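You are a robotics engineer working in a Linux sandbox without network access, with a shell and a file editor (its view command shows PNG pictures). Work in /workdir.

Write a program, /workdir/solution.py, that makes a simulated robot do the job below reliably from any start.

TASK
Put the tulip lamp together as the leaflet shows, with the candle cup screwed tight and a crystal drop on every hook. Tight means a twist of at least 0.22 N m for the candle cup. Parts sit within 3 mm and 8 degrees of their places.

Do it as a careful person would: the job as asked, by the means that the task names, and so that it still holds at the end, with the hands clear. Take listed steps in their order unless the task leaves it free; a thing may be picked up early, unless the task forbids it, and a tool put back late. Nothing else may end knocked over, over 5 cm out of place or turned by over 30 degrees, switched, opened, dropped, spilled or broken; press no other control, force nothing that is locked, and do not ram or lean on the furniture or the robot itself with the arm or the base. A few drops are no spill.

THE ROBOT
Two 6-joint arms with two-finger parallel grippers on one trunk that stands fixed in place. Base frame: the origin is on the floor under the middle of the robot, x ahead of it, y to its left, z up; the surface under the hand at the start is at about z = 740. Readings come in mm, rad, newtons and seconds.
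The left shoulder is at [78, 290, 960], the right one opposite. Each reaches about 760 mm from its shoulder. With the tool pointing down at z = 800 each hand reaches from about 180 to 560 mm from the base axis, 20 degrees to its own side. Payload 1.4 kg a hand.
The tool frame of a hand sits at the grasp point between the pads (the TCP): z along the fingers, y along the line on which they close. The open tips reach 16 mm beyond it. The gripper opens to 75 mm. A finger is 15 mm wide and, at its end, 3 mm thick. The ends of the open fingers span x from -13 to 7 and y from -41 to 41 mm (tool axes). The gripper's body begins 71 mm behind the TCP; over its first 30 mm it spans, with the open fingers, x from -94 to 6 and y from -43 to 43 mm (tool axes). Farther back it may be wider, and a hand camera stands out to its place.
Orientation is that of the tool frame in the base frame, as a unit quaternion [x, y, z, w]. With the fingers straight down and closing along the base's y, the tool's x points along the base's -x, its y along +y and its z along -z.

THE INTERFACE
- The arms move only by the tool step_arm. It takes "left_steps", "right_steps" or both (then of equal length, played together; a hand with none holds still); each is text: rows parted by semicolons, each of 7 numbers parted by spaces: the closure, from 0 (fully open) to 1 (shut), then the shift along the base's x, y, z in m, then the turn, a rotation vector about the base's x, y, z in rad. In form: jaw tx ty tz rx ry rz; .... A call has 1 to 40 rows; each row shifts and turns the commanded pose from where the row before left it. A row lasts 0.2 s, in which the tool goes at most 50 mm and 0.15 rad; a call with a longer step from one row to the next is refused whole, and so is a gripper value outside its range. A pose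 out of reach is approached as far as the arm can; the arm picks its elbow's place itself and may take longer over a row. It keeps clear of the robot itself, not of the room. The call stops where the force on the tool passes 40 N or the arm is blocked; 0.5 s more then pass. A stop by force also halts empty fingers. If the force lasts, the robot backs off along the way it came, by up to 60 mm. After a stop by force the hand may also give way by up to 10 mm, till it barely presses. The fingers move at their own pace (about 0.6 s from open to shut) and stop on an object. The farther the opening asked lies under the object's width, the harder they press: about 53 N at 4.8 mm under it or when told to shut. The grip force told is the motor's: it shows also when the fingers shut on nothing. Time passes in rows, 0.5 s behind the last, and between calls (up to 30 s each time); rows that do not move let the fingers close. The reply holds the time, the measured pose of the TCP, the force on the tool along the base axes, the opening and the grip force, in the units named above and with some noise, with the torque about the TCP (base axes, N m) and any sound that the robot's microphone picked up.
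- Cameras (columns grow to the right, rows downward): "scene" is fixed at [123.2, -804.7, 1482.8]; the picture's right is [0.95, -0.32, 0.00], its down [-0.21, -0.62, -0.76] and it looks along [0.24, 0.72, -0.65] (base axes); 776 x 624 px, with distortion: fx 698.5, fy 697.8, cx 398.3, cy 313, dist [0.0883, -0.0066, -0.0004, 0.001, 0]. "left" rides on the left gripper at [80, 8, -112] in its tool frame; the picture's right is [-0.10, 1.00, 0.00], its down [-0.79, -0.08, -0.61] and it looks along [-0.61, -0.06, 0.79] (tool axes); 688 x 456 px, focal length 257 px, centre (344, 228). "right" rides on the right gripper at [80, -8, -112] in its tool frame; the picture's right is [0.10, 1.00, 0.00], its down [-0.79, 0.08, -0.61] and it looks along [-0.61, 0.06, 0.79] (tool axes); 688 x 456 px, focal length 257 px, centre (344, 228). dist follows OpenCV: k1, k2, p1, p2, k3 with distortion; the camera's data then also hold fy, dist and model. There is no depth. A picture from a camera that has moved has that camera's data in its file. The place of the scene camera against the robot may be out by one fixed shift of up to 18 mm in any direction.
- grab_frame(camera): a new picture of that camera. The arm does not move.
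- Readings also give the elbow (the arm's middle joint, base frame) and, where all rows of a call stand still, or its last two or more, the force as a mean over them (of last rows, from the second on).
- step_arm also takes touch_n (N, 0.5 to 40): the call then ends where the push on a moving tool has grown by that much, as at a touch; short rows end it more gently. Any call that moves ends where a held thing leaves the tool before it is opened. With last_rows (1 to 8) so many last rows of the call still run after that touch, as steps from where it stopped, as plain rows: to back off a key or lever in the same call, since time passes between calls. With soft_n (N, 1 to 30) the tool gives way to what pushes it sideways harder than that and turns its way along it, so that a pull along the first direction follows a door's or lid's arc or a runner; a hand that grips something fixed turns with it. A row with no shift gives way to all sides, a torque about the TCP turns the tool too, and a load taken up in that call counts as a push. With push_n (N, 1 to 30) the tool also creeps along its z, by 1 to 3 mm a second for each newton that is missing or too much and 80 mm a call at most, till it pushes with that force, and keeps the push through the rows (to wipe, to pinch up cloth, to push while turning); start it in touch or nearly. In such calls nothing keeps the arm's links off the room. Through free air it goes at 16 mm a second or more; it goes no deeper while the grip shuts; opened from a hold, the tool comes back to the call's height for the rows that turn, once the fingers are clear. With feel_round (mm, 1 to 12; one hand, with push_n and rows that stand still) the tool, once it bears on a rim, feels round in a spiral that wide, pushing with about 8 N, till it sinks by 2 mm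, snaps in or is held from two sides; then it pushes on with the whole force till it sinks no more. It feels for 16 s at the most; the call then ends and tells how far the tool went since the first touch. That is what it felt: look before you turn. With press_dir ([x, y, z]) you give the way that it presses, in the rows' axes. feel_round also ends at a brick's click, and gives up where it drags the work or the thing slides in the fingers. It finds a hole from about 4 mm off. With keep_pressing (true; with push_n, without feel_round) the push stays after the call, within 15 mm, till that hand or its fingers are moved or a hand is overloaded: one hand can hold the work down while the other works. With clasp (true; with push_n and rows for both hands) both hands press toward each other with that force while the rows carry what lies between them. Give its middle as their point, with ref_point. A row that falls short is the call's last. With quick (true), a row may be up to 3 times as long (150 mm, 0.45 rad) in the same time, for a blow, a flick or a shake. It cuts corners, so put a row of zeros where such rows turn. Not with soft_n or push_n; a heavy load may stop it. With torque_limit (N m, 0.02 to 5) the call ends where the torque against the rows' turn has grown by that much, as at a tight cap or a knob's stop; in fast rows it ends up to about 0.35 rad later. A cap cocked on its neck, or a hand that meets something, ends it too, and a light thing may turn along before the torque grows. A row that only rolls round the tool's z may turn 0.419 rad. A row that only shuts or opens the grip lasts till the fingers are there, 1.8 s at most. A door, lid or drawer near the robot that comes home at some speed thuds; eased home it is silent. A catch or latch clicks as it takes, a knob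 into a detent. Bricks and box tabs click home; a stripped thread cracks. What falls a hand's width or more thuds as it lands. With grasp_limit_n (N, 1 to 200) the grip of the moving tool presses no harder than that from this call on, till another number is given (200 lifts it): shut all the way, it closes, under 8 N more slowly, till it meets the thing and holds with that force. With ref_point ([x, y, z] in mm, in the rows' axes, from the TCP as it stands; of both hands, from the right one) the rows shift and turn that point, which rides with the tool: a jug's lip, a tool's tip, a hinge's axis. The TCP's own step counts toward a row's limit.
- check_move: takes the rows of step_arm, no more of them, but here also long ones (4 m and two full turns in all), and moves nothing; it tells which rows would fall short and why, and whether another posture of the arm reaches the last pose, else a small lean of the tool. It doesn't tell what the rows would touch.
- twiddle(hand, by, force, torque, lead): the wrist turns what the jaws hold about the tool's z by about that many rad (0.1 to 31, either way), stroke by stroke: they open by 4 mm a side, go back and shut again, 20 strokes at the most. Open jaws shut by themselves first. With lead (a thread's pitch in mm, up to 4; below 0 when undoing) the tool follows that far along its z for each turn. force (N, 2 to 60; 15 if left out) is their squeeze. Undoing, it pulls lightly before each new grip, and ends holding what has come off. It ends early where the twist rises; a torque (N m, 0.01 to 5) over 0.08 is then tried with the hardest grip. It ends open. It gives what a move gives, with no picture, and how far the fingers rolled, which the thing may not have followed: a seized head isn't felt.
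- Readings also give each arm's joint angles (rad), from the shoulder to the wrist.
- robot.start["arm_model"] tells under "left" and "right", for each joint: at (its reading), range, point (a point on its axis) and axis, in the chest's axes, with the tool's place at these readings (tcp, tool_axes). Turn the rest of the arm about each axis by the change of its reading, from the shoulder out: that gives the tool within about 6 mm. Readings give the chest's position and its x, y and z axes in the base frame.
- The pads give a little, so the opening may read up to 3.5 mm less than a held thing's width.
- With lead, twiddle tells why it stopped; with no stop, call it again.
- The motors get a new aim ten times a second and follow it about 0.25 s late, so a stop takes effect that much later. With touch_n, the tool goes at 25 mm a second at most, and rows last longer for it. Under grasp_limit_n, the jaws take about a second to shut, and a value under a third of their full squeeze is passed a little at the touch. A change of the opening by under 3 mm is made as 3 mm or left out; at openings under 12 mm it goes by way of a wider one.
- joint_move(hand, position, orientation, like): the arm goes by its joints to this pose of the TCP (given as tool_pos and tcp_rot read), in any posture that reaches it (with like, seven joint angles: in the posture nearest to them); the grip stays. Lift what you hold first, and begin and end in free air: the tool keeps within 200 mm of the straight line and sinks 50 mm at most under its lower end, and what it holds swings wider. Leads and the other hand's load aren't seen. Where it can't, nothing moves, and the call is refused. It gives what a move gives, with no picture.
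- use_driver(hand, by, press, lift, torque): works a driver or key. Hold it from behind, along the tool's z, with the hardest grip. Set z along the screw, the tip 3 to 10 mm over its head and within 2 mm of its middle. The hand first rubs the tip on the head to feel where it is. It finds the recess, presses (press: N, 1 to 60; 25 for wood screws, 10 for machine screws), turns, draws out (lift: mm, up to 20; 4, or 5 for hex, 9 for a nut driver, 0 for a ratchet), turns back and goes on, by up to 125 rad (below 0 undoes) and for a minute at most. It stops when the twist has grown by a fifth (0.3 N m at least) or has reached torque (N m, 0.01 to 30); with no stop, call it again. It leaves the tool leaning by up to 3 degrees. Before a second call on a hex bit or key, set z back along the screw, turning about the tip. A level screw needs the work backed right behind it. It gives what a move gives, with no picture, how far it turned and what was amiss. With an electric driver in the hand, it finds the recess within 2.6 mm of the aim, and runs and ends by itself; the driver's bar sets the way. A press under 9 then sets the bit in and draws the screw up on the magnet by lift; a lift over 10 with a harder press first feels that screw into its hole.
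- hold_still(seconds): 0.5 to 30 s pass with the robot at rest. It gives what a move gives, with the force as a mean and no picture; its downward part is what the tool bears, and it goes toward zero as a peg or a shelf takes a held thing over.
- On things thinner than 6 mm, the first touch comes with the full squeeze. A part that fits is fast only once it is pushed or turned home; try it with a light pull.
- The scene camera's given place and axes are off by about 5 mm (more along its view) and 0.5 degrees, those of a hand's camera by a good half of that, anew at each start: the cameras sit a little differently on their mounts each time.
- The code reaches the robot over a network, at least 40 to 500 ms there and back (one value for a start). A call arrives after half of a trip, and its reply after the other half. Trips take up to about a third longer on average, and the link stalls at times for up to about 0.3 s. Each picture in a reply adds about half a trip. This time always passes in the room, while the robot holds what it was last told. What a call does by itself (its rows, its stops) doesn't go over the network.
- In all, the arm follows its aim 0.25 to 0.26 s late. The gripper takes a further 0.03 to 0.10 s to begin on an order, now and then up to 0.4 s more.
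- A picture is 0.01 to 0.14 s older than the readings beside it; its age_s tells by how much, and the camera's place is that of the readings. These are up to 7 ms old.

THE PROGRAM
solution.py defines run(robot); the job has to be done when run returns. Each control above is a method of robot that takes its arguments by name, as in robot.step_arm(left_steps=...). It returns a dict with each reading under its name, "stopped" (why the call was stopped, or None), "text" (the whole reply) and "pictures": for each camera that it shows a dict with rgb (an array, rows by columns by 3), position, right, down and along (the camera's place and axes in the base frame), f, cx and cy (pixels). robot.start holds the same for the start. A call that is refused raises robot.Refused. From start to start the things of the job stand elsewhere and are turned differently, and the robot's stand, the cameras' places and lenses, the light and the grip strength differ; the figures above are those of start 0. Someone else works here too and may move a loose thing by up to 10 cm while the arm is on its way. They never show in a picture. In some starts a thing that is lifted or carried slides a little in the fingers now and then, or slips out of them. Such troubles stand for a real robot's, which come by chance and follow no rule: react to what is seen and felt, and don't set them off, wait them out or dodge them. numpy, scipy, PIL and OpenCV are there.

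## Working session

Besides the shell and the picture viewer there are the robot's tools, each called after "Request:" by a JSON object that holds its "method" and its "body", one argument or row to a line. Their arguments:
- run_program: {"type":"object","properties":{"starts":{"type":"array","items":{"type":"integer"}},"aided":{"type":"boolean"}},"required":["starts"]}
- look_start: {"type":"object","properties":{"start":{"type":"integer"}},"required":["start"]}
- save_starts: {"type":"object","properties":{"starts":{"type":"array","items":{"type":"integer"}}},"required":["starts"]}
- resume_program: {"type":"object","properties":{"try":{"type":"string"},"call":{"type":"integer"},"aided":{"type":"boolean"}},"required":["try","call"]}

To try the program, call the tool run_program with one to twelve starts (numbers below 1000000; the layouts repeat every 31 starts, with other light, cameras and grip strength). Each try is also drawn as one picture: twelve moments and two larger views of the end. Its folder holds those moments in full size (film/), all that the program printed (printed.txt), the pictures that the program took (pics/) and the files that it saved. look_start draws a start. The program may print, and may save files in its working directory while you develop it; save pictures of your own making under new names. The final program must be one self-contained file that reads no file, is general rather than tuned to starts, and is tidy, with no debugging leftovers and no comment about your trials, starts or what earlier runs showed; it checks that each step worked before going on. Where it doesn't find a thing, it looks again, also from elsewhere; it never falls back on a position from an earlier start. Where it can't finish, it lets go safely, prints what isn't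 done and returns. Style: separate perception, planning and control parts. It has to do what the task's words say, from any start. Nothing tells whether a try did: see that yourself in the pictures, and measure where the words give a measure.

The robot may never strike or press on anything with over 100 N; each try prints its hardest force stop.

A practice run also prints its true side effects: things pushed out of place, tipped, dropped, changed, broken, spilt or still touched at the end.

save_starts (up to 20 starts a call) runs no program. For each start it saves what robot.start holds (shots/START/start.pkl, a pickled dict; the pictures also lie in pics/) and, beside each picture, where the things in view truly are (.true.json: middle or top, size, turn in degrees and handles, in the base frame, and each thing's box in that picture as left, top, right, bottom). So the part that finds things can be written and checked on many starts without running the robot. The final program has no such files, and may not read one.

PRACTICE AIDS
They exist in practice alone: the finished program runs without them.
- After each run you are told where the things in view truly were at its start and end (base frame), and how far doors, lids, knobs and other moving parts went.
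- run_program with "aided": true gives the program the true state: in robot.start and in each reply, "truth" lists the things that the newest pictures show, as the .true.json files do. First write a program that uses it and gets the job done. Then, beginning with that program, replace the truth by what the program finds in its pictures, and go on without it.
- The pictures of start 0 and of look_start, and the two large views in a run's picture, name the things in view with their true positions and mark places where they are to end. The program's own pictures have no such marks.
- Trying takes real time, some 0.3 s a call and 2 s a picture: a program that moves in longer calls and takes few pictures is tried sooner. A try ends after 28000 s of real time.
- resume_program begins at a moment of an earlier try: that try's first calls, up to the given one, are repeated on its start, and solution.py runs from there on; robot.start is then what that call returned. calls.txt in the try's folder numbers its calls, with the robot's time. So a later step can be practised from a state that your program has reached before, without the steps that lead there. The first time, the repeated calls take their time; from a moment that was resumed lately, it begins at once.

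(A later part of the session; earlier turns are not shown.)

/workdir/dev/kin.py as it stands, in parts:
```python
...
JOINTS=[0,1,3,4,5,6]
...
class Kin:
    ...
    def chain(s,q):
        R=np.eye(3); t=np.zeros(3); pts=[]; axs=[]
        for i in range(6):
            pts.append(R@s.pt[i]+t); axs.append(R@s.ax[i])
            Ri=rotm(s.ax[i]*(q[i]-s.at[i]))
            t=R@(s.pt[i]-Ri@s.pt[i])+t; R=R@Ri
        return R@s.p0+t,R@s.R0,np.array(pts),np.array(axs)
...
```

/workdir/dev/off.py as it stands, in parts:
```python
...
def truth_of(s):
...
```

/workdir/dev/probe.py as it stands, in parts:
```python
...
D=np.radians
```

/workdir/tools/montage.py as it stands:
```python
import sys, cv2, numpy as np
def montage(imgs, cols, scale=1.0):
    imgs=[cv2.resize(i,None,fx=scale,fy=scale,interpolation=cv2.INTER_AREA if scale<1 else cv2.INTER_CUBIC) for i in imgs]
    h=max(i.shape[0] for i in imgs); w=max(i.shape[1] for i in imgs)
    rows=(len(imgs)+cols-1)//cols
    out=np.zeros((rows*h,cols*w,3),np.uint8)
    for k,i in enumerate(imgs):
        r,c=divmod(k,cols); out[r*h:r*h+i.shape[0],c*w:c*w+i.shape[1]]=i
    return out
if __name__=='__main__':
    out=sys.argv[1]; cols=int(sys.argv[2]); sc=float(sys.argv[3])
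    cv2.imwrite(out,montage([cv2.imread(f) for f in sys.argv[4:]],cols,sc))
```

```bash
cd /workdir; cat src/30_vision.py dev/off.py dev/kin.py
```

```text
# ======================================================================
# Perception: fitting shapes to the edges in pictures
# ======================================================================

class Unknowns:
    """Some numbers to be estimated, scaled so that each is a priori within about 1 of zero."""

    def __init__(self, count):
        self.value = np.zeros(count)


class Frame:
    """An uncertain pose: a mean, relative to a parent, moved by twists that are linear in unknowns."""

    def __init__(self, mean, spread=None, parent=None, terms=()):
        self.mean, self.parent, self.terms = mean, parent, list(terms)
        if spread is not None:
            basis = np.diag(np.asarray(spread, float))[:, np.flatnonzero(spread)]
            self.terms.append((Unknowns(basis.shape[1]), basis))

    def local(self):
        twist = sum((basis @ unknowns.value for unknowns, basis in self.terms), np.zeros(6))
        return self.mean @ pose(twist[:3], rotation(twist[3:]))

    def world(self):
        return self.local() if self.parent is None else self.parent.world() @ self.local()

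    def all_unknowns(self):
        return [unknowns for unknowns, _ in self.terms] + (self.parent.all_unknowns() if self.parent else [])

    def jacobian(self, columns, count):
        """How the unknowns move the frame, as twists about the origin of the base."""
        J = np.zeros((6, count)) if self.parent is None else self.parent.jacobian(columns, count)
        T = self.world()
        R = T[:3, :3] @ self.local()[:3, :3].T @ self.mean[:3, :3]
        adjoint = np.block([[R, skew(T[:3, 3]) @ R], [np.zeros((3, 3)), R]])
        for unknowns, basis in self.terms:
            J[:, columns[unknowns]] += adjoint @ basis
        return J


class Body:
    """A shape at a frame. One that isn't `fitted` only hides others."""

    def __init__(self, name, shape, frame, fitted=True):
        self.name, self.shape, self.frame, self.fitted = name, shape, frame, fitted


def ramp(x, low, high):
    return np.clip((x - low) / (high - low), 0, 1)


class View:
    """A picture from an ideal pinhole camera, with a map of each material in it."""

    def __init__(self, picture, frame=None):
        rgb = picture["rgb"]
        self.f, self.centre = picture["f"], np.array([picture["cx"], picture["cy"]])
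        if picture.get("dist") is not None:
            given = np.array([[self.f, 0, picture["cx"]], [0, picture.get("fy", self.f), picture["cy"]], [0, 0, 1]])
            ideal = np.array([[self.f, 0, picture["cx"]], [0, self.f, picture["cy"]], [0, 0, 1]])
            rgb = cv2.undistort(rgb, given, np.asarray(picture["dist"], float), None, ideal)
        axes = np.array([picture["right"], picture["down"], picture["along"]], float).T
        self.given = pose(picture["position"], Rotation.from_matrix(axes).as_matrix())
        self.frame = frame or Frame(self.given)
        self.rgb = cv2.GaussianBlur(rgb.astype(np.float32), (0, 0), 0.6)
        self.corner = np.array(rgb.shape[1::-1]) - 1
        self.maps = self._materials()
        self.screens = []

    def _materials(self):
        smooth = cv2.GaussianBlur(self.rgb, (0, 0), 0.5) + 4
        light = smooth.mean(2)
        u, v = np.log(smooth[..., 0] / smooth[..., 1]), np.log(smooth[..., 1] / smooth[..., 2])
        table = (u > 0.24) & (u < 0.6) & (np.abs(v - 1.1 * u) < 0.15) & (light > 20)
        table_light = np.median(light[table]) if table.sum() > 2000 else 60.0
        maps = np.zeros((6,) + light.shape, np.float32)
        maps[RED] = ramp(u - v, 0.15, 0.6)
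        maps[BRASS] = ramp(v - 1.15 * u, 0.08, 0.4)
        maps[PALE] = ramp(u + v, 0.62, 0.3) * ramp(light / table_light, 0.6, 1.0)
        maps[BEECH] = ramp(light / table_light, 0.7, 1.7) * ramp(u + v, 0.4, 0.55) * ramp(np.abs(v - 1.3 * u), 0.3, 0.15)
        maps[BLACK] = ramp(u + v, 0.5, 0.25) * ramp(light / table_light, 1.6, 1.1)
        return maps

    def project(self, points):
        local = apply(inverse(self.frame.world()), points)
        depth = np.maximum(local[..., 2], 1e-3)
        return self.centre + self.f * local[..., :2] / depth[..., None] - 0.5, local[..., 2]

    def ray(self, pixel):
        T = self.frame.world()
        return T[:3, 3], T[:3, :3] @ np.r_[(pixel + 0.5 - self.centre) / self.f, 1]

    def on_level(self, pixel, z):
        eye, ray = self.ray(pixel)
        return eye + ray * (z - eye[2]) / min(ray[2], -1e-3)

    def visible_outline(self, body, others, spacing=3.0):
        """The part of a body's outline that shows, in its own frame, with pixels and normals."""
        T, eye = body.frame.world(), self.frame.world()[:3, 3]
        local_eye = apply(inverse(T), eye)
        scale = max(np.linalg.norm(local_eye - body.shape.middle), 80) / self.f
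        lines = body.shape.outline(local_eye, spacing * scale)
        pixel, depth = self.project(apply(T, lines.point))
        lines = chosen(lines, (depth > 20) & (pixel > 3).all(1) & (pixel < self.corner - 3).all(1))
        world = apply(T, lines.point)
        pixel, depth = self.project(world)
        tangent = unit(self.project(apply(T, lines.point + 0.01 * unit(lines.along)))[0] - pixel)
        normal = np.c_[tangent[:, 1], -tangent[:, 0]]
        outward = self.project(apply(T, lines.point + 0.01 * unit(lines.out)))[0] - pixel
        normal *= np.where((normal * outward).sum(1) < 0, -1, 1)[:, None]
        shows = ~body.shape.hides(local_eye, lines.point)
        for other in others + self.screens:
            if other is not body and shows.any():
                back = inverse(other.frame.world())
                shows[shows] = ~other.shape.hides(apply(back, eye), apply(back, world[shows]))
        return chosen(lines, shows), pixel[shows], normal[shows], (lines.radius * self.f / depth)[shows]

    def find_edges(self, lines, pixel, normal, half_width, reach):
        """Along each normal, the offset of the edge that best suits the materials, and its strength."""
        pad = 2 * int(np.ceil(half_width.max())) + 6
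        steps = np.arange(-2 * reach - pad, 2 * reach + pad + 1) / 2
        track = pixel[:, None] + steps[:, None] * normal[:, None]
        sideways = np.c_[-normal[:, 1], normal[:, 0]][:, None]
        colour = np.mean([sample(self.rgb, track + k * sideways) for k in (-1, 0, 1)], axis=0)
        maps = np.array([sample(m, track) for m in self.maps])
        rows = np.arange(len(pixel))
        inner, outer = maps[lines.inner, rows], maps[lines.outer, rows]
        slope = np.zeros_like(colour)
        slope[:, 1:-1] = colour[:, 2:] - colour[:, :-2]
        light = cv2.blur(colour.mean(2), (13, 1)) + 20

        def at(values, offset):
            index = np.arange(pad, len(steps) - pad) + np.reshape(offset, (-1, 1))
            return values[rows[:, None], index]
        wire = (half_width > 0)[:, None]
        w = np.maximum(np.round(2 * half_width), 2).astype(int)
        step = np.linalg.norm(at(slope, 0), axis=2)
        ridge = np.sqrt(np.maximum(-(at(slope, -w) * at(slope, w)).sum(2), 0))
        response = np.where(wire, ridge, step)
        change = np.maximum(at(inner, -4) - at(inner, 4), at(outer, 4) - at(outer, -4))
        blind = ((lines.inner == lines.outer) | (lines.inner == PLAIN))[:, None]
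        suits = np.where(wire, at(inner, 0) - (at(inner, -w - 4) + at(inner, w + 4)) / 3, np.where(blind, 0.4, change))
        score = np.sqrt(np.minimum(response / at(light, 0), 0.5)) * (0.12 + np.maximum(suits, 0))
        offsets = steps[pad:-pad]
        peaks = np.zeros(response.shape, bool)
        peaks[:, 1:-1] = (response[:, 1:-1] >= response[:, :-2]) & (response[:, 1:-1] > response[:, 2:])
        best = np.clip(np.argmax(peaks * score * np.exp(-0.7 * (offsets / reach) ** 2), 1), 1, len(offsets) - 2)
        a, b, c = (response[rows, best + k] for k in (-1, 0, 1))
        fine = np.clip(0.25 * (a - c) / np.minimum(a - 2 * b + c, -1e-6), -0.25, 0.25)
        return offsets[best] + fine, peaks[rows, best] * ramp(score[rows, best], 0.07, 0.25)


def sample(image, pixels):
    return cv2.remap(image, pixels.astype(np.float32), None, cv2.INTER_LINEAR, borderMode=cv2.BORDER_REPLICATE)


Match = namedtuple("Match", "view body point normal target strength")


class Fit:
    """Moves cameras and bodies, within their priors, till the outlines lie on the pictures' edges."""

    PIXEL_NOISE = 1.0

    def __init__(self, views, bodies):
        self.views, self.bodies = views, bodies
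        self.columns, self.count = {}, 0
        for frame in [view.frame for view in views] + [body.frame for body in bodies]:
            for unknowns in frame.all_unknowns():
                if unknowns not in self.columns:
                    self.columns[unknowns] = slice(self.count, self.count + len(unknowns.value))
                    self.count += len(unknowns.value)
        self.matches, self.information = [], np.eye(self.count)

    def run(self, reaches=(8, 5, 3, 2)):
        for reach in reaches:
            self.match(reach)
            for scale in (0.5, 0.3, 0.2):
                self.step(max(scale * reach, 0.5))
        return self

    def match(self, reach):
        self.matches = []
        for view in self.views:
            for body in self.bodies:
                if body.fitted:
                    lines, pixel, normal, half_width = view.visible_outline(body, self.bodies)
                    if len(pixel) >= 4:
                        offset, strength = view.find_edges(lines, pixel, normal, half_width, reach)
                        self.matches.append(Match(view, body, lines.point, normal,
                                                  pixel + offset[:, None] * normal, strength))

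    @staticmethod
    def residuals(match):
        world = apply(match.body.frame.world(), match.point)
        pixel, depth = match.view.project(world)
        return ((pixel - match.target) * match.normal).sum(1), world, pixel, depth

    def step(self, scale):
        H, g = np.eye(self.count), np.zeros(self.count)
        for unknowns, columns in self.columns.items():
            g[columns] = unknowns.value
        frames = {item.frame for match in self.matches for item in (match.view, match.body)}
        jacobians = {frame: frame.jacobian(self.columns, self.count) for frame in frames}
        for match in self.matches:
            view = match.view
            error, world, pixel, depth = self.residuals(match)
            weight = match.strength / (1 + (error / scale / 2) ** 2) ** 2 / self.PIXEL_NOISE ** 2
            inward = -((pixel + 0.5 - view.centre) * match.normal).sum(1)
            pull = (np.c_[view.f * match.normal, inward] / depth[:, None]) @ view.frame.world()[:3, :3].T
            rows = np.c_[pull, np.cross(world, pull)]
            J = jacobians[match.body.frame] - jacobians[view.frame]
            used = np.flatnonzero(np.abs(J).any(0))
            J = J[:, used]
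            H[np.ix_(used, used)] += J.T @ (rows.T * weight @ rows) @ J
            g[used] += J.T @ (rows.T @ (weight * error))
        change = -np.linalg.solve(H, g)
        for unknowns, columns in self.columns.items():
            unknowns.value += change[columns]
        self.information = H

    def support(self, body, view=None):
        """How many of a body's outline points lie on an edge, and what share of those in sight."""
        found = total = 0
        for match in self.matches:
            if match.body is body and view in (None, match.view):
                found += (match.strength * (np.abs(self.residuals(match)[0]) < 1.2)).sum()
                total += len(match.strength)
        return found, found / max(total, 1)


def outline_scores(view, bodies, others, reach):
    """How well the bodies' outlines part the materials when shifted by up to `reach` pixels."""
    scores, count = np.zeros((2 * reach + 1,) * 2, np.float32), 0
    for body in bodies:
        lines, pixel, normal, half_width = view.visible_outline(body, others, 2.5)
        useful = (lines.inner != PLAIN) & (lines.inner != lines.outer) & (half_width == 0)
        count += useful.sum()
        for material in np.unique(lines.inner[useful]):
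            k = useful & (lines.inner == material)
            taps = np.round(np.r_[pixel[k] - 2 * normal[k], pixel[k] + 2.5 * normal[k]]).astype(int)
            low, size = taps.min(0), np.ptp(taps, axis=0) + 1
            kernel = np.zeros(size[::-1], np.float32)
            np.add.at(kernel, tuple((taps - low).T[::-1]), np.repeat([1, -1], k.sum()))
            patch = cv2.getRectSubPix(view.maps[material], tuple(int(n) for n in size + 2 * reach),
                                      tuple(low + (size - 1) / 2))
            scores += cv2.matchTemplate(patch, kernel, cv2.TM_CCORR)
    return cv2.GaussianBlur(scores, (0, 0), 1.0), count


def best_shift(scores):
    row, column = np.unravel_index(np.argmax(scores), scores.shape)
    return np.array([column, row]) - scores.shape[0] // 2, float(scores[row, column])


"offline helpers"
import glob,pickle,json,sys,time
for f in sorted(glob.glob('/workdir/src/*.py')): exec(compile(open(f).read(),f,'exec'))
sys.path.insert(0,'/workdir/tools')
from montage import montage
np.set_printoptions(precision=2,suppress=True,linewidth=200)
NAMES={'lamp foot':'foot','lamp stem':'stem','drip dish':'dish','crystal drop':'drop','stub candle':'candle','tulip shade':'shade','candle cup':'cup','prism rack':'rack','candle block':'block','leaflet':'leaflet'}
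def truth_of(s):
    T={}
    for c in ('scene','left','right'):
        for t in json.load(open(f'/workdir/shots/{s%31}/pics/000_{c}.true.json'))['things']: T[(t['name'],tuple(t['centre']))]=t
    out=[]
    for t in T.values():
        n=NAMES[t['name']]; yaw=t['yaw']*DEG+(np.pi/2 if n in('rack','leaflet') else 0)
        out.append((n,upright(t['centre'][0],t['centre'][1],yaw,t['foot_top_z'][0])))
    return out
def draw(view,fit=None,bodies=None,z=3,crop=None,flip=True,gain=1.4):
    im=cv2.resize(np.clip(view.rgb[...,::-1]*gain,0,255).astype(np.uint8),None,fx=z,fy=z,interpolation=cv2.INTER_CUBIC)
    P=lambda p:(int(round((p[0]+.5)*z-.5)),int(round((p[1]+.5)*z-.5)))
    if fit is not None:
        for m in fit.matches:
            if m.view is view:
                e,_,px,_=fit.residuals(m)
                for p,t,s,ee in zip(px,m.target,m.strength,e):
                    cv2.circle(im,P(p),1 if z>2 else 0,(0,255,0) if s>0.3 and abs(ee)<1.2 else (255,80,0),-1)
    for b in bodies or []:
        for p in view.visible_outline(b,bodies)[1]: cv2.circle(im,P(p),1 if z>2 else 0,(255,255,0),-1)
    if crop is not None:
        x,y,r=crop; im=cv2.getRectSubPix(im,(int(2*r*z),int(2*r*z)),(float(x*z),float(y*z)))
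    return np.ascontiguousarray(im[::-1,::-1]) if flip else im
def tool_of(r,h): return pose(r[h+'_tool_pos'],Rotation.from_quat(r[h+'_tcp_rot']).as_matrix())
_hs={}
def prep(l,spread=(15,15,15,.06,.06,.06)):
    v=View(l['pic']); v.frame=Frame(v.given,spread)
    if l['cam']!='scene':
        o=round(l['read'][l['cam']+'_opening'])
        if o not in _hs: _hs[o]=hand_shape(o,3)
        v.screens=[Body('hand',_hs[o],Frame(inverse(v.given)@tool_of(l['read'],l['cam']),parent=v.frame),False)]
    v.log=l
    return v
def coarse(v,bodies,reach=36):
    best=None; u=v.frame.terms[0][0]; B=v.frame.terms[0][1]
    for roll in (-4,-2,0,2,4):
        u.value[:]=0; u.value[5]=roll*DEG/B[5,5]
        sc,n=outline_scores(v,[b for b in bodies if b.name not in('drop','rack','block')],bodies,reach)
        d,s=best_shift(sc)
        if best is None or s>best[0]: best=(s,d,roll,n)
    s,d,roll,n=best
    u.value[3:]=np.array([d[1]/v.f*.85,-d[0]/v.f*.85,roll*DEG])/np.diag(B)[3:]
    return s/max(n,1)
import numpy as np
from scipy.spatial.transform import Rotation as Rot
JOINTS=[0,1,3,4,5,6]
def rotm(v):
    v=np.asarray(v,float); a=np.sqrt(v@v)
    if a<1e-12: return np.eye(3)
    x,y,z=v/a; K=np.array([[0,-z,y],[z,0,-x],[-y,x,0]])
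    return np.eye(3)+np.sin(a)*K+(1-np.cos(a))*K@K
def rotv(R): return Rot.from_matrix(R).as_rotvec()
class Kin:
    def __init__(s,m,chest):
        s.at=np.array(m['at'])[JOINTS]; s.rng=np.array(m['range'])[JOINTS]
        s.pt=np.array(m['point'])[JOINTS]+chest; s.ax=np.array(m['axis'])[JOINTS]
        s.ax/=np.linalg.norm(s.ax,axis=1)[:,None]
        s.p0=np.array(m['tcp'])+chest
        s.R0=Rot.from_matrix(np.array(m['tool_axes']).T).as_matrix()
    def chain(s,q):
        R=np.eye(3); t=np.zeros(3); pts=[]; axs=[]
        for i in range(6):
            pts.append(R@s.pt[i]+t); axs.append(R@s.ax[i])
            Ri=rotm(s.ax[i]*(q[i]-s.at[i]))
            t=R@(s.pt[i]-Ri@s.pt[i])+t; R=R@Ri
        return R@s.p0+t,R@s.R0,np.array(pts),np.array(axs)
    def fk(s,q): return s.chain(q)[:2]
    def ik(s,p,R,q=None,margin=0.0,it=60):
        q=np.array(s.at if q is None else q,float)
        for _ in range(it):
            pp,RR,pts,axs=s.chain(q)
            e=np.r_[(p-pp)/200,rotv(R@RR.T)]
            if e@e<1e-9: break
            J=np.r_[np.cross(axs,pp-pts).T/200,axs.T]
            d=np.linalg.solve(J.T@J+1e-3*np.eye(6),J.T@e)
            d*=min(1,0.5/np.abs(d).max())
            q=np.clip(q+d,s.rng[:,0]+margin,s.rng[:,1]-margin)
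        return q,np.sqrt(e@e)*200
def tool_rot(az,tilt,roll=0):
    "az: heading of the lean; tilt from straight down; roll about tool z"
    D=np.diag([-1.,1,-1])
    return rotm([0,0,az])@rotm([0,-tilt,0])@D@rotm([0,0,roll])
```

```bash
cd /workdir; cat dev/t_f2.py dev/t_err.py dev/t_err2.py dev/probe.py dev/p_calib.py; ls runs runs/007_start0 start0 start0/pics pics view; cat tools/montage.py
```

```text
exec(open('/workdir/dev/off.py').read())
data=[]
for s in range(31):
    d=pickle.load(open(f'shots/{s}/start.pkl','rb'))
    for h in HANDS: data.append((View(d['pictures'][h]),tool_of(d,h),d[h+'_opening']))
par=np.array([2.5,15, 7,-10, 19,-40,  -6,15, -28,-8, -50,-32, 16.])
def fingers(p,o):
    paths=[];out=[]
    for sd in (1,-1):
        paths+=[[(6,sd*(o/2+p[2*k]),p[2*k+1]) for k in range(3)],[(p[6+2*k],sd*o/2,p[7+2*k]) for k in range(3)],[(3,sd*(o/2),p[12]),(3,sd*(o/2+1.5),p[12])]]
        out+=[(0,sd,0),(0,-sd,0),(0,0,1)]
    return Shape(Borders(paths,out,BLACK))
for it in range(5):
    A=[];B=[];W=[];M=[];S=[]
    for v,T,o in data:
        v.frame=Frame(v.given,(3,3,3,.005,.005,.005)); b=Body('f',fingers(par,o),Frame(T))
        f=Fit([v],[b]).run((12,8,4,2)); m=f.matches[0]; e,Wd,px,dep=f.residuals(m); S.append(f.support(b)[1])
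        M.append(difference(T@inverse(T)@v.given,v.frame.world())); M[-1][:3]=T[:3,:3].T@M[-1][:3]
        w=b.shape.pieces[0]; off=m.point[:,None]-w.starts; sh=np.clip((off*w.along).sum(2)/w.length**2,0,1); k=np.linalg.norm(off-sh[...,None]*w.along,axis=2).argmin(1); sh=sh[np.arange(len(k)),k]
        J=[]
        for j in range(13):
            w2=fingers(par+0.01*np.eye(13)[j],o).pieces[0]; J.append(((v.project(apply(T,w2.starts[k]+sh[:,None]*w2.along[k]))[0]-px)*m.normal).sum(1)*100)
        A.append(np.array(J).T);B.append(e);W.append(m.strength/(1+(e/1.5)**2)**2)
    A,B,W=map(np.concatenate,(A,B,W)); par-=np.linalg.solve(A.T*W@A+np.eye(13)*2,A.T@(W*B)); M=np.array(M)
    print(par,'mount mean',M.mean(0)[:3],'sd',M.std(0)*[1,1,1,57,57,57],np.percentile(S,[0,10,50]))
print(M[::2].mean(0),M[1::2].mean(0))
ims=[]
for v,T,o in data[:6]:
    v.frame=Frame(v.given,(3,3,3,.005,.005,.005)); b=Body('f',fingers(par,o),Frame(T)); f=Fit([v],[b]).run((12,8,4,2))
    ims.append(draw(v,f,z=3,crop=(344,250,125),flip=False)[130:600])
cv2.imwrite('view/m1.png',montage(ims[:2],2,1))
exec(open('/workdir/dev/off.py').read())
from kin import Kin,JOINTS
C=pickle.load(open('dev/cams.pkl','rb'))
for s in (0,7,29):
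  S=pickle.load(open(f'shots/{s}/start.pkl','rb'))
  for h in HANDS:
    K=Kin(S['arm_model'][h],np.array([0,0,960.]))
    cs=[c for c in C if c['s']==s and c['cam']==h and c['frac']>0.45 and c['n']>200 and c['tag']!='step' and c['tag']!='jaw']
    E=[];Q=[]
    for c in cs:
        Tt=tool_of(c['read'],h); q=K.ik(Tt[:3,3],Tt[:3,:3],np.array(c['read'][h+'_joint angles'])[JOINTS])[0]
        true=c['T']@inverse(c['given'])@Tt
        q2=K.ik(true[:3,3],true[:3,:3],q)[0]
        E.append(np.r_[difference(Tt,true)*[1,1,1,1/DEG,1/DEG,1/DEG],(q2-q)*1000]); Q.append(q)
    E=np.array(E); print(s,h,len(E),'mean',E.mean(0),'\n      sd',E.std(0))
    if s==7 and h=='left':
        for e,q in sorted(zip(E.tolist(),Q),key=lambda t:t[1][5])[::2]: print('   ',q,np.array(e))
st=[c for c in C if c['s']==7 and c['tag']=='step']
print(np.array([difference(c['given'],c['T'])*[1,1,1,1/DEG,1/DEG,1/DEG] for c in st]).std(0))
exec(open('/workdir/dev/off.py').read())
from kin import Kin,JOINTS
from scipy.optimize import least_squares
C=pickle.load(open('dev/cams.pkl','rb'))
def grav(K,q):
    p,R,pts,ax=K.chain(q)
    ms=[(1,(pts[1]+pts[2])/2,1.4),(2,(pts[2]+pts[3])/2,1.0),(3,p+R@[-43,0,-190],0.6),(5,p+R@[-43,0,-100],0.8)]
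    return np.array([sum(ax[j]@np.cross(c-pts[j],[0,0,-9.81*m])/1000 for k,c,m in ms if k>=j) for j in range(6)])
for s in (0,7,29):
  S=pickle.load(open(f'shots/{s}/start.pkl','rb'))
  for h in HANDS:
    K=Kin(S['arm_model'][h],np.array([0,0,960.]))
    al=[c for c in C if c['s']==s and c['cam']==h and c['tag'] not in('step','jaw')]
    prev=None
    for c in al:
        Tt=tool_of(c['read'],h); c['q']=K.ik(Tt[:3,3],Tt[:3,:3],np.array(c['read'][h+'_joint angles'])[JOINTS])[0]
        c['dir']=np.zeros(6) if prev is None else np.tanh((c['q']-prev)/.03); prev=c['q']; c['g']=grav(K,c['q'])
        p,R=K.fk(c['q']); c['mount']=inverse(pose(p,R))@c['given']
    cs=[c for c in al if c['frac']>0.5 and c['n']>250]
    def res(x,use,full=False):
        x=x*use; out=[]
        for c in cs:
            p,R=K.fk(c['q']+x[:6]+x[12:18]*c['g']+x[18:24]*c['dir']+x[30:36]*(c['q']-K.at))
            T=pose(x[24:27]*200,rotation(x[27:30]))@pose(p,R)@pose(x[6:9]*200,rotation(x[9:12]))@c['mount']
            t=c['T'][:3,3]+c['T'][:3,2]*140
            d=difference(T,c['T']); d[:3]+=np.cross(d[3:],t-c['T'][:3,3]); out.append(d/[1,1,1,.2*DEG,.2*DEG,.2*DEG])
        if full: return np.array(out)*[1,1,1,.2,.2,.2]
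        return np.r_[np.ravel(out),x/0.05]
    print(s,h,len(cs))
    x0=np.zeros(36)
    for it in range(2):
        r0=res(x0,np.ones(36)); J=np.array([(res(x0+1e-5*np.eye(36)[k],np.ones(36))-r0)/1e-5 for k in range(36)]).T
        def solve(idx):
            w=np.ones(len(r0)); b=r0-J@x0
            for _ in range(10):
                x=np.zeros(36); A=J[:,idx]; x[idx]=-np.linalg.solve(A.T*w@A,A.T@(w*b)); e=b+J@x; w=1/(1+(e/1.5)**2); w[-36:]=1
            return x,e[:-36].reshape(-1,6)*[1,1,1,.2,.2,.2]
        off=list(range(6)); tt=[6,7,8]; tr=[9,10,11]; gr=[13,14,15,16]; dr=list(range(18,24)); bt=[24,25,26]; br=[27,28,29]; gn=list(range(30,36))
        x0=solve(off+tt+bt)[0]
    for name,idx in (('off+tt+bt',off+tt+bt),('+gr',off+tt+bt+gr),('+gr+dr',off+tt+bt+gr+dr),('+gr+dr+tr+br',off+tt+bt+gr+dr+tr+br),('+gn',off+tt+bt+gr+dr+tr+br+gn)):
        x,E=solve(idx); print('   %-14s'%name,np.median(abs(E),0)*1.48)
    x,E=solve(off+tt+bt+gr+dr+tr+br)
    print('      off',x[:6]*1000,'tool',x[6:9]*200,x[9:12]/DEG,'base',x[24:27]*200,x[27:30]/DEG,'\n      grav',x[12:18]*1000,'dir',x[18:24]*1000,'gmean',np.mean([c['g'] for c in cs],0))
import pickle, time
CAM={'left':np.array([80,8,-112.]),'right':np.array([80,-8,-112.])}
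class Probe:
    def __init__(s,robot):
        s.robot=robot; S=robot.start
        s.K={h:Kin(S['arm_model'][h],np.array(S['chest position'])) for h in ('left','right')}
        s.T={t['name']:t for t in S.get('truth',[])}
        s.log=[]; s.r=S
        s.start={k:v for k,v in S.items() if k!='pictures'}
    def go(s,h,p,R):
        q,e=s.K[h].ik(np.array(p,float),R,margin=0.02)
        if e>1: print('unreach',h,np.round(p),round(e)); return False
        try: s.r=s.robot.joint_move(hand=h,position=list(map(float,p)),orientation=Rot.from_matrix(R).as_quat().tolist())
        except s.robot.Refused as ex: print('ref',ex); return False
        if s.r['stopped']: print('STOP',s.r['stopped'])
        s.r=s.robot.hold_still(seconds=0.5)
        return True
    def snap(s,h,tag):
        g=s.robot.grab_frame(camera=h)
        r=dict(s.r); r.pop('text')
        s.log.append(dict(tag=tag,cam=h,read=r,pic=g['pictures'][h]))
    def save(s): pickle.dump(dict(start=s.start,log=s.log),open('log.pkl','wb'))
D=np.radians
def run(robot):
    P=Probe(robot); rng=np.random.default_rng(int(abs(robot.start['left_tool_pos'][1])))
    P.snap('left','open'); P.snap('right','open')
    for j in (0.4,0.8,1):
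        rows=';'.join([f'{j} 0 0 0 0 0 0']*3)
        P.r=robot.step_arm(left_steps=rows,right_steps=rows)
        P.snap('left','jaw'); P.snap('right','jaw')
    park={'left':[250,480,1030],'right':[250,-480,1030]}
    for h in park: P.go(h,park[h],tool_rot(0,D(20)))
    P.snap('scene','scene')
    for h,sg in (('left',1),('right',-1)):
        n=0
        while n<36:
            p=np.array([rng.uniform(230,520),sg*rng.uniform(-80,420),rng.uniform(955,1060)])
            aim=np.array([rng.uniform(450,600),rng.uniform(-150,200)])
            az=np.arctan2(aim[1]-p[1],aim[0]-p[0]+150)+rng.uniform(-.3,.3)
            R=tool_rot(az,D(rng.uniform(-5,45)),D(rng.choice([0,0,0,1])*rng.uniform(-50,50)))
            if p[0]>470 and p[1]<0: continue
            if P.K[h].ik(p,R,margin=0.05)[1]>0.5: continue
            if P.go(h,p,R): P.snap(h,'cal')
            n+=1
        P.go(h,park[h],tool_rot(0,D(20)))
    P.go('left',[380,150,980],tool_rot(D(-25),D(30)))
    out=[]
    for ax in range(3):
        for d in (1,1,1,1,1,-1,-1,-1,-1,-1,4,-4):
            v=[0,0,0]; v[ax]=d/1000
            P.r=r=robot.step_arm(left_steps='1 %f %f %f 0 0 0; 1 0 0 0 0 0 0'%tuple(v))
            out.append((ax,d,r['left_tool_pos'],r['left_tcp_rot'],r['left_wrist_force']))
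            P.snap('left','step')
    pickle.dump(out,open('steps.pkl','wb'))
    P.save()
pics:

runs:
003_start0
004_start0
005_start0
006_start0
007_start0
007_start29
007_start7
008_start29
008_start7
009_start29
009_start7

runs/007_start0:
calls.txt
film
film.png
log.pkl
pics
printed.txt
solution.py
steps.pkl

start0:
pics

start0/pics:
000_left.json
000_left.png
000_right.json
000_right.png
000_scene.json
000_scene.png

view:
l.png
m1.png
m2.png
m3.png
import sys, cv2, numpy as np
def montage(imgs, cols, scale=1.0):
    imgs=[cv2.resize(i,None,fx=scale,fy=scale,interpolation=cv2.INTER_AREA if scale<1 else cv2.INTER_CUBIC) for i in imgs]
    h=max(i.shape[0] for i in imgs); w=max(i.shape[1] for i in imgs)
    rows=(len(imgs)+cols-1)//cols
    out=np.zeros((rows*h,cols*w,3),np.uint8)
    for k,i in enumerate(imgs):
        r,c=divmod(k,cols); out[r*h:r*h+i.shape[0],c*w:c*w+i.shape[1]]=i
    return out
if __name__=='__main__':
    out=sys.argv[1]; cols=int(sys.argv[2]); sc=float(sys.argv[3])
    cv2.imwrite(out,montage([cv2.imread(f) for f in sys.argv[4:]],cols,sc))
```

View /workdir/start0/pics/000_scene.png

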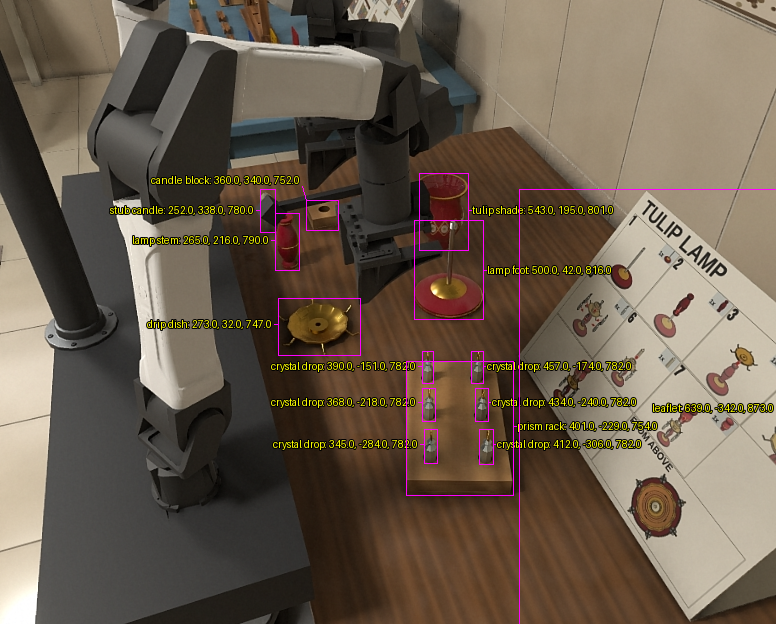

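```bash
cd /workdir; cat dev/p_dead.py; ls runs/008_start7 runs/009_start7; cat > /tmp/a.py <<'E'
exec(open('/workdir/dev/off.py').read())
for s in range(31):
    T=truth_of(s); o=[]
    for n in ('foot','stem','dish','cup','candle','shade','rack','block'):
        t=[p for k,p in T if k==n]
        if not t: o.append(n+' -'); continue
        p=t[0][:3,3]; r=min(np.hypot(p[0]-60,p[1]-300),np.hypot(p[0]-60,p[1]+300))
        o.append('%s(%d,%d)%d'%(n[:2],p[0],p[1],r)+('!' if abs(p[2]-740)>2 else ''))
    print(s,' '.join(o))
S=pickle.load(open('shots/0/start.pkl','rb')); print(S['arm_model']['left'])
E
python3 /tmp/a.py
```

```text
def run(robot):
    P=Probe(robot); out=[]
    H=('left','right'); cmd={}
    def qread(h,r):
        return P.K[h].ik(np.array(r[h+'_tool_pos']),Rot.from_quat(r[h+'_tcp_rot']).as_matrix(),np.array(r[h+'_joint angles'])[JOINTS])[0]
    def send(qs,hold=0):
        a={}
        for h in H:
            rows=[]
            for q in qs[h]:
                p,R=P.K[h].fk(q); p0,R0=cmd[h]
                rows.append('0 '+' '.join('%.7f'%x for x in np.r_[(p-p0)/1000,rotv(R@R0.T)])); cmd[h]=(p,R)
            a[h+'_steps']=';'.join(rows+['0 0 0 0 0 0 0']*hold)
        P.r=robot.step_arm(**a)
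        out.append(dict(t=P.r['clock'],**{h:(qs[h][-1].copy(),qread(h,P.r),P.r[h+'_wrist_force'],P.r[h+'_moment']) for h in H}))
    for pos,tilt in (([380,220,980],30),([620,300,960],55)):
        q0={}
        for h,sg in (('left',1),('right',-1)):
            p=np.array(pos,float)*[1,sg,1]
            if h=='right' and pos[0]>500: p=np.array([300,-300,920.]); tilt=0
            R=tool_rot(D(-10*sg),D(tilt)); P.go(h,p,R); cmd[h]=(p,R); q0[h]=P.K[h].ik(p,R)[0]
        amp=np.array([.03,.03,.03,.08,.08,.08])
        for s in list(np.arange(1,11)/10)+list(1-np.arange(1,21)/10)+list(-1+np.arange(1,21)/10):
            send({h:[q0[h]+s*amp] for h in H})
        for k in range(4): send({h:[q0[h]+amp] for h in H},hold=5)
        for k in range(3): send({h:[q0[h]+amp*0.5*(k==0),q0[h]] for h in H},hold=0)
    pickle.dump(out,open('dead.pkl','wb'))
runs/008_start7:
calls.txt
film
film.png
pics
printed.txt
solution.py

runs/009_start7:
calls.txt
dead.pkl
film
film.png
pics
printed.txt
solution.py
0 fo(500,42)510 st(265,216)221 di(273,32)342 cu(420,181)379 ca(252,338)195 sh(543,195)494 ra(401,-229)348 bl(360,340)302
1 fo(564,-89)546 st(483,98)468 di(330,28)383 cu(519,21)537 ca(448,284)388 sh(548,395)497 ra(403,-258)345 bl(410,390)361
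2 fo(336,-152)313 st(649,-91)624 di(464,61)469 cu(602,130)568 ca(483,244)426 sh(615,224)560 ra(521,-368)465 bl(410,290)350
3 fo(481,-65)482 st(656,-22)657 di(455,140)426 cu(418,368)364 ca(661,170)614 sh(658,261)599 ra(482,-350)424 bl(510,340)451
4 fo(522,-60)520 st(626,98)600 di(345,48)380 cu(354,388)306 ca(542,113)517 sh(385,250)328 ra(425,-290)365 bl(460,390)410
5 fo(654,14)659 st(467,322)407 di(491,148)457 cu(462,-10)495 ca(659,202)606 sh(811,266)751 ra(500,-311)440 bl(560,340)501
6 fo(476,-161)438 st(570,323)510 di(397,86)399 cu(563,406)514 ca(339,264)281 sh(599,166)555 ra(391,-372)338 bl(460,290)400
7 fo(650,-17)654 st(627,142)588 di(437,-23)467 cu(458,201)410 ca(565,290)505 sh(336,252)280 ra(485,-269)426 bl(460,340)401
8 fo(606,-233)550 st(532,56)531 di(391,52)413 cu(508,342)449 ca(488,139)457 sh(665,144)624 ra(379,-393)332 bl(460,240)404
9 fo(660,134)622 st(580,-64)571 di(441,47)457 cu(389,353)333 ca(507,255)449 sh(391,246)335 ra(430,-236)375 bl(510,440)471
10 fo(516,-18)536 st(720,92)692 di(325,-97)333 cu(417,228)364 ca(344,414)306 sh(522,144)487 ra(526,-324)466 bl(460,340)401
11 fo(609,-151)568 st(468,-45)481 di(339,147)318 cu(378,439)347 ca(686,76)664 sh(597,35)598 ra(440,-222)387 block -
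12 fo(543,-15)560 st(378,201)333 di(361,-30)404 cu(368,313)308 ca(642,12)649 sh(641,184)592 ra(395,-278)335 bl(460,340)401
13 fo(762,-322)702 st(744,-202)690 di(698,-21)696 cu(482,-72)479 ca(531,323)471 sh(536,88)521 ra(529,-321)469 block -
14 fo(484,61)486 st(487,420)443 di(297,166)272 cu(356,339)298 ca(677,241)619 sh(479,219)426 ra(391,-225)339 bl(360,440)331
15 fo(668,19)669 st(524,-138)491 di(386,-85)390 cu(457,92)448 ca(510,-6)537 sh(395,264)336 ra(433,-333)374 bl(510,340)451
16 fo(448,-168)409 st(567,112)540 di(411,28)444 cu(348,179)312 ca(508,154)471 sh(630,-99)604 ra(414,-368)360 bl(460,240)404
17 fo(281,-125)281 st(511,-74)504 di(277,31)345 cu(589,275)529 ca(394,231)341 sh(626,157)583 ra(443,-363)388 bl(360,340)302
18 fo(621,-69)606 st(666,47)656 di(450,-125)427 cu(589,183)541 ca(454,239)398 sh(507,59)507 ra(474,-339)415 bl(560,340)501
19 fo(482,-119)459 st(613,-176)566 di(557,56)553 cu(388,310)328 ca(622,303)562 sh(751,110)716 ra(442,-354)385 block -
20 fo(593,-75)578 st(676,70)657 di(422,-38)446 cu(372,220)322 ca(418,354)362 sh(503,226)449 ra(477,-312)417 bl(510,390)458
21 fo(545,3)568 st(336,230)284 di(362,41)397 cu(552,371)497 ca(358,279)298 sh(543,193)494 ra(500,-337)441 bl(410,390)361
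22 fo(362,-105)359 st(566,336)507 di(420,119)402 cu(523,449)486 ca(295,249)240 sh(593,34)595 ra(526,-311)466 bl(460,340)401
23 fo(419,-108)407 st(303,-118)303 di(376,60)396 cu(216,216)177 ca(221,-116)244 sh(538,163)497 ra(430,-310)370 bl(360,290)300
24 fo(496,66)494 st(411,351)354 di(317,138)303 cu(289,287)229 ca(262,352)208 sh(535,333)476 ra(353,-254)296 bl(410,440)376
25 fo(474,-16)502 st(542,274)482 di(295,208)252 cu(519,192)471 ca(269,422)242 sh(502,389)450 ra(479,-260)420 bl(360,440)331
26 fo(602,19)610 st(399,480)383 di(345,188)306 cu(487,105)469 ca(471,244)414 sh(592,290)532 ra(460,-271)401 bl(410,390)361
27 fo(483,5)515 st(467,171)426 di(301,69)333 cu(353,223)302 ca(269,395)229 sh(645,373)589 ra(475,-215)423 bl(410,440)376
28 fo(492,-57)495 st(485,62)487 di(374,121)361 cu(409,252)352 ca(351,324)291 sh(578,412)529 ra(567,-280)507 bl(460,340)401
29 fo(591,-81)574 st(578,398)527 di(403,59)419 cu(479,233)424 ca(398,269)339 sh(605,113)576 ra(490,-302)430 bl(460,340)401
30 fo(517,-156)479 st(681,-142)640 di(483,30)501 cu(353,-110)349 ca(580,188)531 sh(725,-48)711 ra(453,-436)415 bl(510,190)463
{'at': [0.49777, 0.18902, 0.0, 1.68529, 1.26205, 1.57848, 0.48869], 'range': [[-2.58309, 3.01942], [-1.53589, 2.05949], [0.0, 0.0], [0.03491, 3.05433], [-1.53589, 1.53589], [0.03491, 3.10669], [-2.05949, 2.05949]], 'point': [[60.0, 300.0, -40.9], [77.6, 290.4, 0.0], [77.6, 290.4, 0.0], [121.2, 266.7, 259.3], [342.4, 146.5, 243.3], [377.4, 127.5, 169.5], [343.0, 146.5, 134.0]], 'axis': [[0.0, 0.0, -1.0], [0.4774, 0.8787, 0.0], [0.0, 0.0, 0.0], [0.4774, 0.8787, 0.0], [0.4774, 0.8787, 0.0], [0.8787, -0.4774, 0.0051], [-0.0082, -0.0043, 1.0]], 'slides': [False, False, False, False, False, False, False], 'tcp': [300.1, 147.5, 2.6], 'tool_axes': [[-0.9999, 0.0091, -0.0081], [0.0091, 1.0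, 0.0043], [0.0082, 0.0043, -1.0]]}
```

```bash
cd /workdir; cat > /tmp/a.py <<'E'
exec(open('/workdir/dev/off.py').read())
from kin import Kin,JOINTS
for s in (7,29):
  S=pickle.load(open(f'shots/{s}/start.pkl','rb')); D=pickle.load(open(f'runs/009_start{s}/dead.pkl','rb'))
  for h in HANDS:
    K=Kin(S['arm_model'][h],np.array(S['chest position']))
    for part in (D[:57],D[57:]):
        X=[];Y=[]
        for d in part:
            c,q,F,M=d[h]; p,R,pts,ax=K.chain(q); J=np.r_[np.cross(ax,p-pts).T/1000,ax.T]
            X.append(c-q); Y.append(-J.T@np.r_[F,M])
        X,Y=np.array(X),np.array(Y)
        o=[]
        for j in range(6):
            a=np.polyfit(X[:,j],Y[:,j],1); e=Y[:,j]-np.polyval(a,X[:,j]); o.append('K%5.1f b%5.2f sd%4.1f'%(a[0],a[1],1000*e.std()/abs(a[0])))
        print(s,h[0],' | '.join(o))
print(np.c_[X[:30]*1000,Y[:30]])
E
python3 /tmp/a.py
```

```text
Traceback (most recent call last):
  File "/tmp/a.py", line 2, in <module>
    from kin import Kin,JOINTS
ModuleNotFoundError: No module named 'kin'
```

```bash
cd /workdir; sed -i "s#sys.path.insert(0,'/workdir/tools')#sys.path.insert(0,'/workdir/tools'); sys.path.insert(0,'/workdir/dev')#" dev/off.py; python3 /tmp/a.py
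```

```text
7 l K 19.1 b-0.02 sd 9.6 | K 25.1 b 0.06 sd 7.9 | K 29.5 b 0.11 sd 7.4 | K  7.6 b 0.08 sd24.9 | K -5.0 b 0.01 sd20.5 | K  3.4 b-0.01 sd 9.6
7 l K 29.4 b 0.01 sd 9.5 | K 25.2 b-0.17 sd14.3 | K 38.6 b-0.05 sd 7.5 | K 11.7 b-0.16 sd18.8 | K -3.9 b-0.01 sd23.6 | K  4.6 b-0.00 sd 6.7
7 r K 16.7 b 0.00 sd10.4 | K 20.0 b 0.03 sd 9.7 | K 24.7 b 0.06 sd 8.8 | K  6.2 b 0.03 sd26.9 | K -3.1 b-0.00 sd28.1 | K  2.9 b-0.00 sd11.7
7 r K 14.0 b 0.01 sd10.2 | K 15.4 b-0.00 sd 8.0 | K 15.0 b-0.01 sd14.4 | K -0.7 b-0.03 sd193.7 | K -3.5 b-0.01 sd29.4 | K  3.9 b 0.00 sd 8.4
29 l K 25.6 b 0.02 sd 6.2 | K 19.6 b-0.06 sd 9.7 | K 24.3 b-0.07 sd10.8 | K  6.7 b-0.03 sd26.9 | K -4.8 b-0.01 sd16.6 | K  4.5 b 0.00 sd 7.5
29 l K 16.0 b 0.13 sd17.4 | K 19.5 b-0.09 sd18.3 | K 31.7 b-0.07 sd10.5 | K 11.0 b-0.11 sd18.0 | K -0.9 b-0.04 sd97.5 | K  3.7 b 0.00 sd 8.7
29 r K 15.1 b 0.02 sd12.9 | K 19.9 b 0.05 sd 9.4 | K 24.0 b 0.03 sd11.4 | K  7.4 b 0.05 sd24.1 | K -2.8 b-0.01 sd36.2 | K  3.6 b 0.00 sd 9.2
29 r K 11.0 b-0.06 sd12.1 | K 16.1 b-0.01 sd 8.7 | K 17.9 b-0.00 sd11.3 | K  2.1 b-0.00 sd69.5 | K -3.5 b 0.03 sd27.8 | K  3.4 b-0.00 sd 9.7
[[  2.18   9.11  13.69   7.75  -1.08   2.99  -0.03   0.33   0.02  -0.26   0.01  -0.  ]
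 [  4.27  11.64  15.    10.02   4.46  10.05   0.1    0.02  -0.2   -0.2   -0.04   0.01]
 [  4.61  14.     9.25  13.38  11.69  13.32  -0.03   0.22  -0.06  -0.27   0.03  -0.  ]
 [  7.54  12.04  11.15  11.61  14.96  12.97  -0.01   0.13   0.2    0.11   0.02   0.04]
 [  9.35  10.76   9.95  12.3   16.34  13.53  -0.17   0.05   0.11   0.04   0.14   0.01]
 [  7.32  16.81   7.54  16.92  12.39  12.19   0.27   0.07   0.02  -0.07  -0.19   0.06]
 [  8.03  10.58  11.1   11.56  14.     9.32   0.06   0.37   0.25  -0.15  -0.08   0.07]
 [  5.7   13.79  14.5   10.87  16.16  11.6   -0.09   0.16   0.17  -0.03   0.05   0.04]
 [  6.3    9.67  12.56  10.69  14.23   8.4    0.06  -0.02   0.03   0.07  -0.03   0.05]
 [  8.9   12.44  13.14  11.41  16.12  15.4    0.09   0.41   0.38  -0.08  -0.15   0.09]
 [  2.7   10.2    8.1    2.46   4.53   1.94   0.1    0.22   0.18  -0.06  -0.11   0.06]
 [  0.89   6.74   5.3   -5.22  -1.6   -4.76  -0.11   0.21   0.08  -0.18   0.09  -0.04]
 [ -1.96   4.35   1.48 -10.96  -7.69 -10.46  -0.03  -0.14  -0.34  -0.16   0.06  -0.05]
 [ -0.49   0.27   0.31 -13.43 -12.14 -11.61   0.03   0.04  -0.24  -0.26  -0.02  -0.04]
 [ -4.73  -0.67  -4.93 -11.21 -16.09 -14.38  -0.01  -0.12  -0.38  -0.26   0.02  -0.02]
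 [ -5.8   -4.81  -5.9  -13.97 -14.51  -9.9   -0.16  -0.31  -0.42  -0.04   0.15  -0.09]
 [ -9.43  -6.65  -9.02 -13.07 -16.38 -12.09  -0.11  -0.12  -0.17  -0.01   0.09  -0.05]
 [-11.54 -10.21 -10.78 -11.88 -18.17 -16.82  -0.01  -0.11   0.12   0.23   0.01  -0.05]
 [ -6.96 -12.07 -13.93 -13.14 -12.47 -10.76  -0.34  -0.22  -0.29  -0.07   0.2   -0.07]
 [ -7.84 -14.36 -16.89 -12.18 -12.28  -8.38  -0.42  -0.32  -0.22   0.1    0.31  -0.1 ]
 [ -6.81 -16.83 -13.57 -15.45 -11.83 -10.16  -0.12  -0.3   -0.13   0.15   0.1   -0.04]
 [ -7.07 -16.7  -14.57 -12.95 -13.02  -9.35  -0.05  -0.29  -0.37  -0.05   0.05  -0.04]
 [ -7.19 -17.3  -14.95 -14.42 -14.3  -10.49  -0.22  -0.41  -0.59  -0.17   0.13  -0.05]
 [ -5.85 -16.43 -15.25 -11.68 -13.02 -12.11  -0.23  -0.1    0.21   0.26   0.12  -0.08]
 [ -6.43 -19.32 -15.39 -15.24 -14.35 -11.86   0.03  -0.3   -0.36  -0.05  -0.02  -0.06]
 [ -7.11 -16.8  -18.78 -11.07 -14.77 -11.93  -0.08  -0.03  -0.08  -0.09   0.03  -0.04]
 [ -7.43 -16.16 -20.16 -11.31 -13.28  -9.54   0.02  -0.35  -0.09   0.25  -0.02   0.02]
 [ -3.9  -17.36 -18.95 -12.54 -11.42  -5.41  -0.33  -0.63  -0.93  -0.29   0.19  -0.06]
 [ -7.54 -19.13 -18.73 -13.32 -16.17 -10.5   -0.23  -0.43  -0.34   0.06   0.13  -0.03]
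 [ -8.09 -20.11 -15.12 -14.93 -16.08 -10.64  -0.08   0.04  -0.18  -0.23   0.04  -0.02]]
```

```bash
cd /workdir; cat > /tmp/a.py <<'E'
exec(open('/workdir/dev/off.py').read())
from kin import Kin,JOINTS
def grav(K,q):
    p,R,pts,ax=K.chain(q)
    ms=[(1,(pts[1]+pts[2])/2,1.4),(2,(pts[2]+pts[3])/2,1.0),(3,p+R@[-43,0,-190],0.6),(5,p+R@[-43,0,-100],0.8)]
    return np.array([sum(ax[j]@np.cross(c-pts[j],[0,0,-9.81*m])/1000 for k,c,m in ms if k>=j) for j in range(6)])
np.set_printoptions(precision=1)
for s in (7,29):
  S=pickle.load(open(f'shots/{s}/start.pkl','rb')); D=pickle.load(open(f'runs/009_start{s}/dead.pkl','rb'))
  for h in HANDS:
    K=Kin(S['arm_model'][h],np.array(S['chest position']))
    for part in (D[:57],D[57:]):
        X=np.array([d[h][0]-d[h][1] for d in part])*1000
        lo,hi=X[25:30].mean(0),X[45:50].mean(0)
        print(s,h[0],'d',(hi-lo)/2,'mid',(hi+lo)/2,'tau',grav(K,part[0][h][1]),'creep',X[53]-X[49],'dt %.1f %.1f'%(part[53]['t']-part[49]['t'],part[49]['t']-part[48]['t']))
print(X[45:57])
E
python3 /tmp/a.py
```

```text
7 l d [ 9.1 17.5 16.2 20.  12.6 13.3] mid [-0.2 -1.5 -5.1 -0.7 -0.8  0.4] tau [ 0.   4.8  5.4  0.7 -0.  -0. ] creep [-1.9 -1.8 -1.7 -1.3 -3.8 -1.3] dt 7.3 0.8
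7 l d [ 7.6 23.9 15.2 23.6 10.7 11.6] mid [ 0.8 -3.6 -2.  -3.   1.3  0.9] tau [ 0.   9.4  5.7  1.1  0.1 -0. ] creep [-1.  -0.7 -4.3 -3.7 -3.7 -1.1] dt 7.3 0.8
7 r d [ 6.7 15.8 16.7 14.7 14.3 10.5] mid [ 1.  -2.3 -2.1 -2.3  1.1  0.5] tau [ 0.   4.8  5.4  0.7 -0.   0. ] creep [-2.5  0.6 -7.4  2.  -1.7 -0.5] dt 7.3 0.8
7 r d [ 7.3 15.8 13.9 12.  14.2  9.3] mid [-0.  -2.6 -4.1 -0.1 -0.9  0.8] tau [ 0.   5.1  4.6  0.  -0.   0. ] creep [-1.7 -1.7 -0.3 -4.  -1.9 -2. ] dt 7.3 0.8
29 l d [ 7.2 17.3 17.6 17.  15.8 11.4] mid [ 0.7 -2.8 -2.7 -0.9  1.6  1.2] tau [ 0.   4.7  5.4  0.7 -0.  -0. ] creep [-1.2 -0.5 -4.6  0.4 -3.1  1.3] dt 8.5 1.1
29 l d [ 6.9 23.8 15.9 20.9 14.9 12.3] mid [-1.  -3.1 -3.8 -1.  -2.5 -1. ] tau [ 0.   9.4  5.7  1.1  0.1 -0. ] creep [-2.2 -4.8 -0.4 -9.9 -2.2 -0.5] dt 8.4 1.1
29 r d [ 8.  15.1 15.4 16.9 15.8 10.6] mid [-0.4 -2.1 -0.5 -2.9 -1.1  0. ] tau [ 0.   4.8  5.4  0.7 -0.   0. ] creep [-1.8  0.1 -4.3 -0.3 -2.3 -3.6] dt 8.5 1.1
29 r d [ 7.6 16.  15.1 12.9 14.7  9.9] mid [ 0.8 -1.9 -3.2  0.2  0.4  0.3] tau [ 0.   5.1  4.6  0.  -0.   0. ] creep [-1.7 -0.8 -2.1 -3.2  0.   0.1] dt 8.4 1.1
[[  9.3  17.1  10.7  13.4  16.3  12.3]
 [  7.6  14.6  12.7  13.9  14.3   9.1]
 [  7.4  15.5  11.9  11.9  16.1  11.3]
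 [  8.2  10.3  13.2  11.4  14.2   8.3]
 [  9.2  13.2  10.7  14.9  14.4   9.7]
 [  8.4  14.1   8.8  13.9  14.5   8.8]
 [  8.   12.8   9.2  12.8  14.5   8.3]
 [  7.6  13.4   8.1  13.2  14.5   7.9]
 [  7.5  12.4   8.7  11.8  14.4   9.8]
 [ -6.1 -14.3 -17.8 -18.9 -22.5 -18.9]
 [ -3.  -16.2 -13.1 -12.2 -10.3  -5.5]
 [ -2.6 -16.9 -12.  -12.6 -10.4  -5.1]]
```

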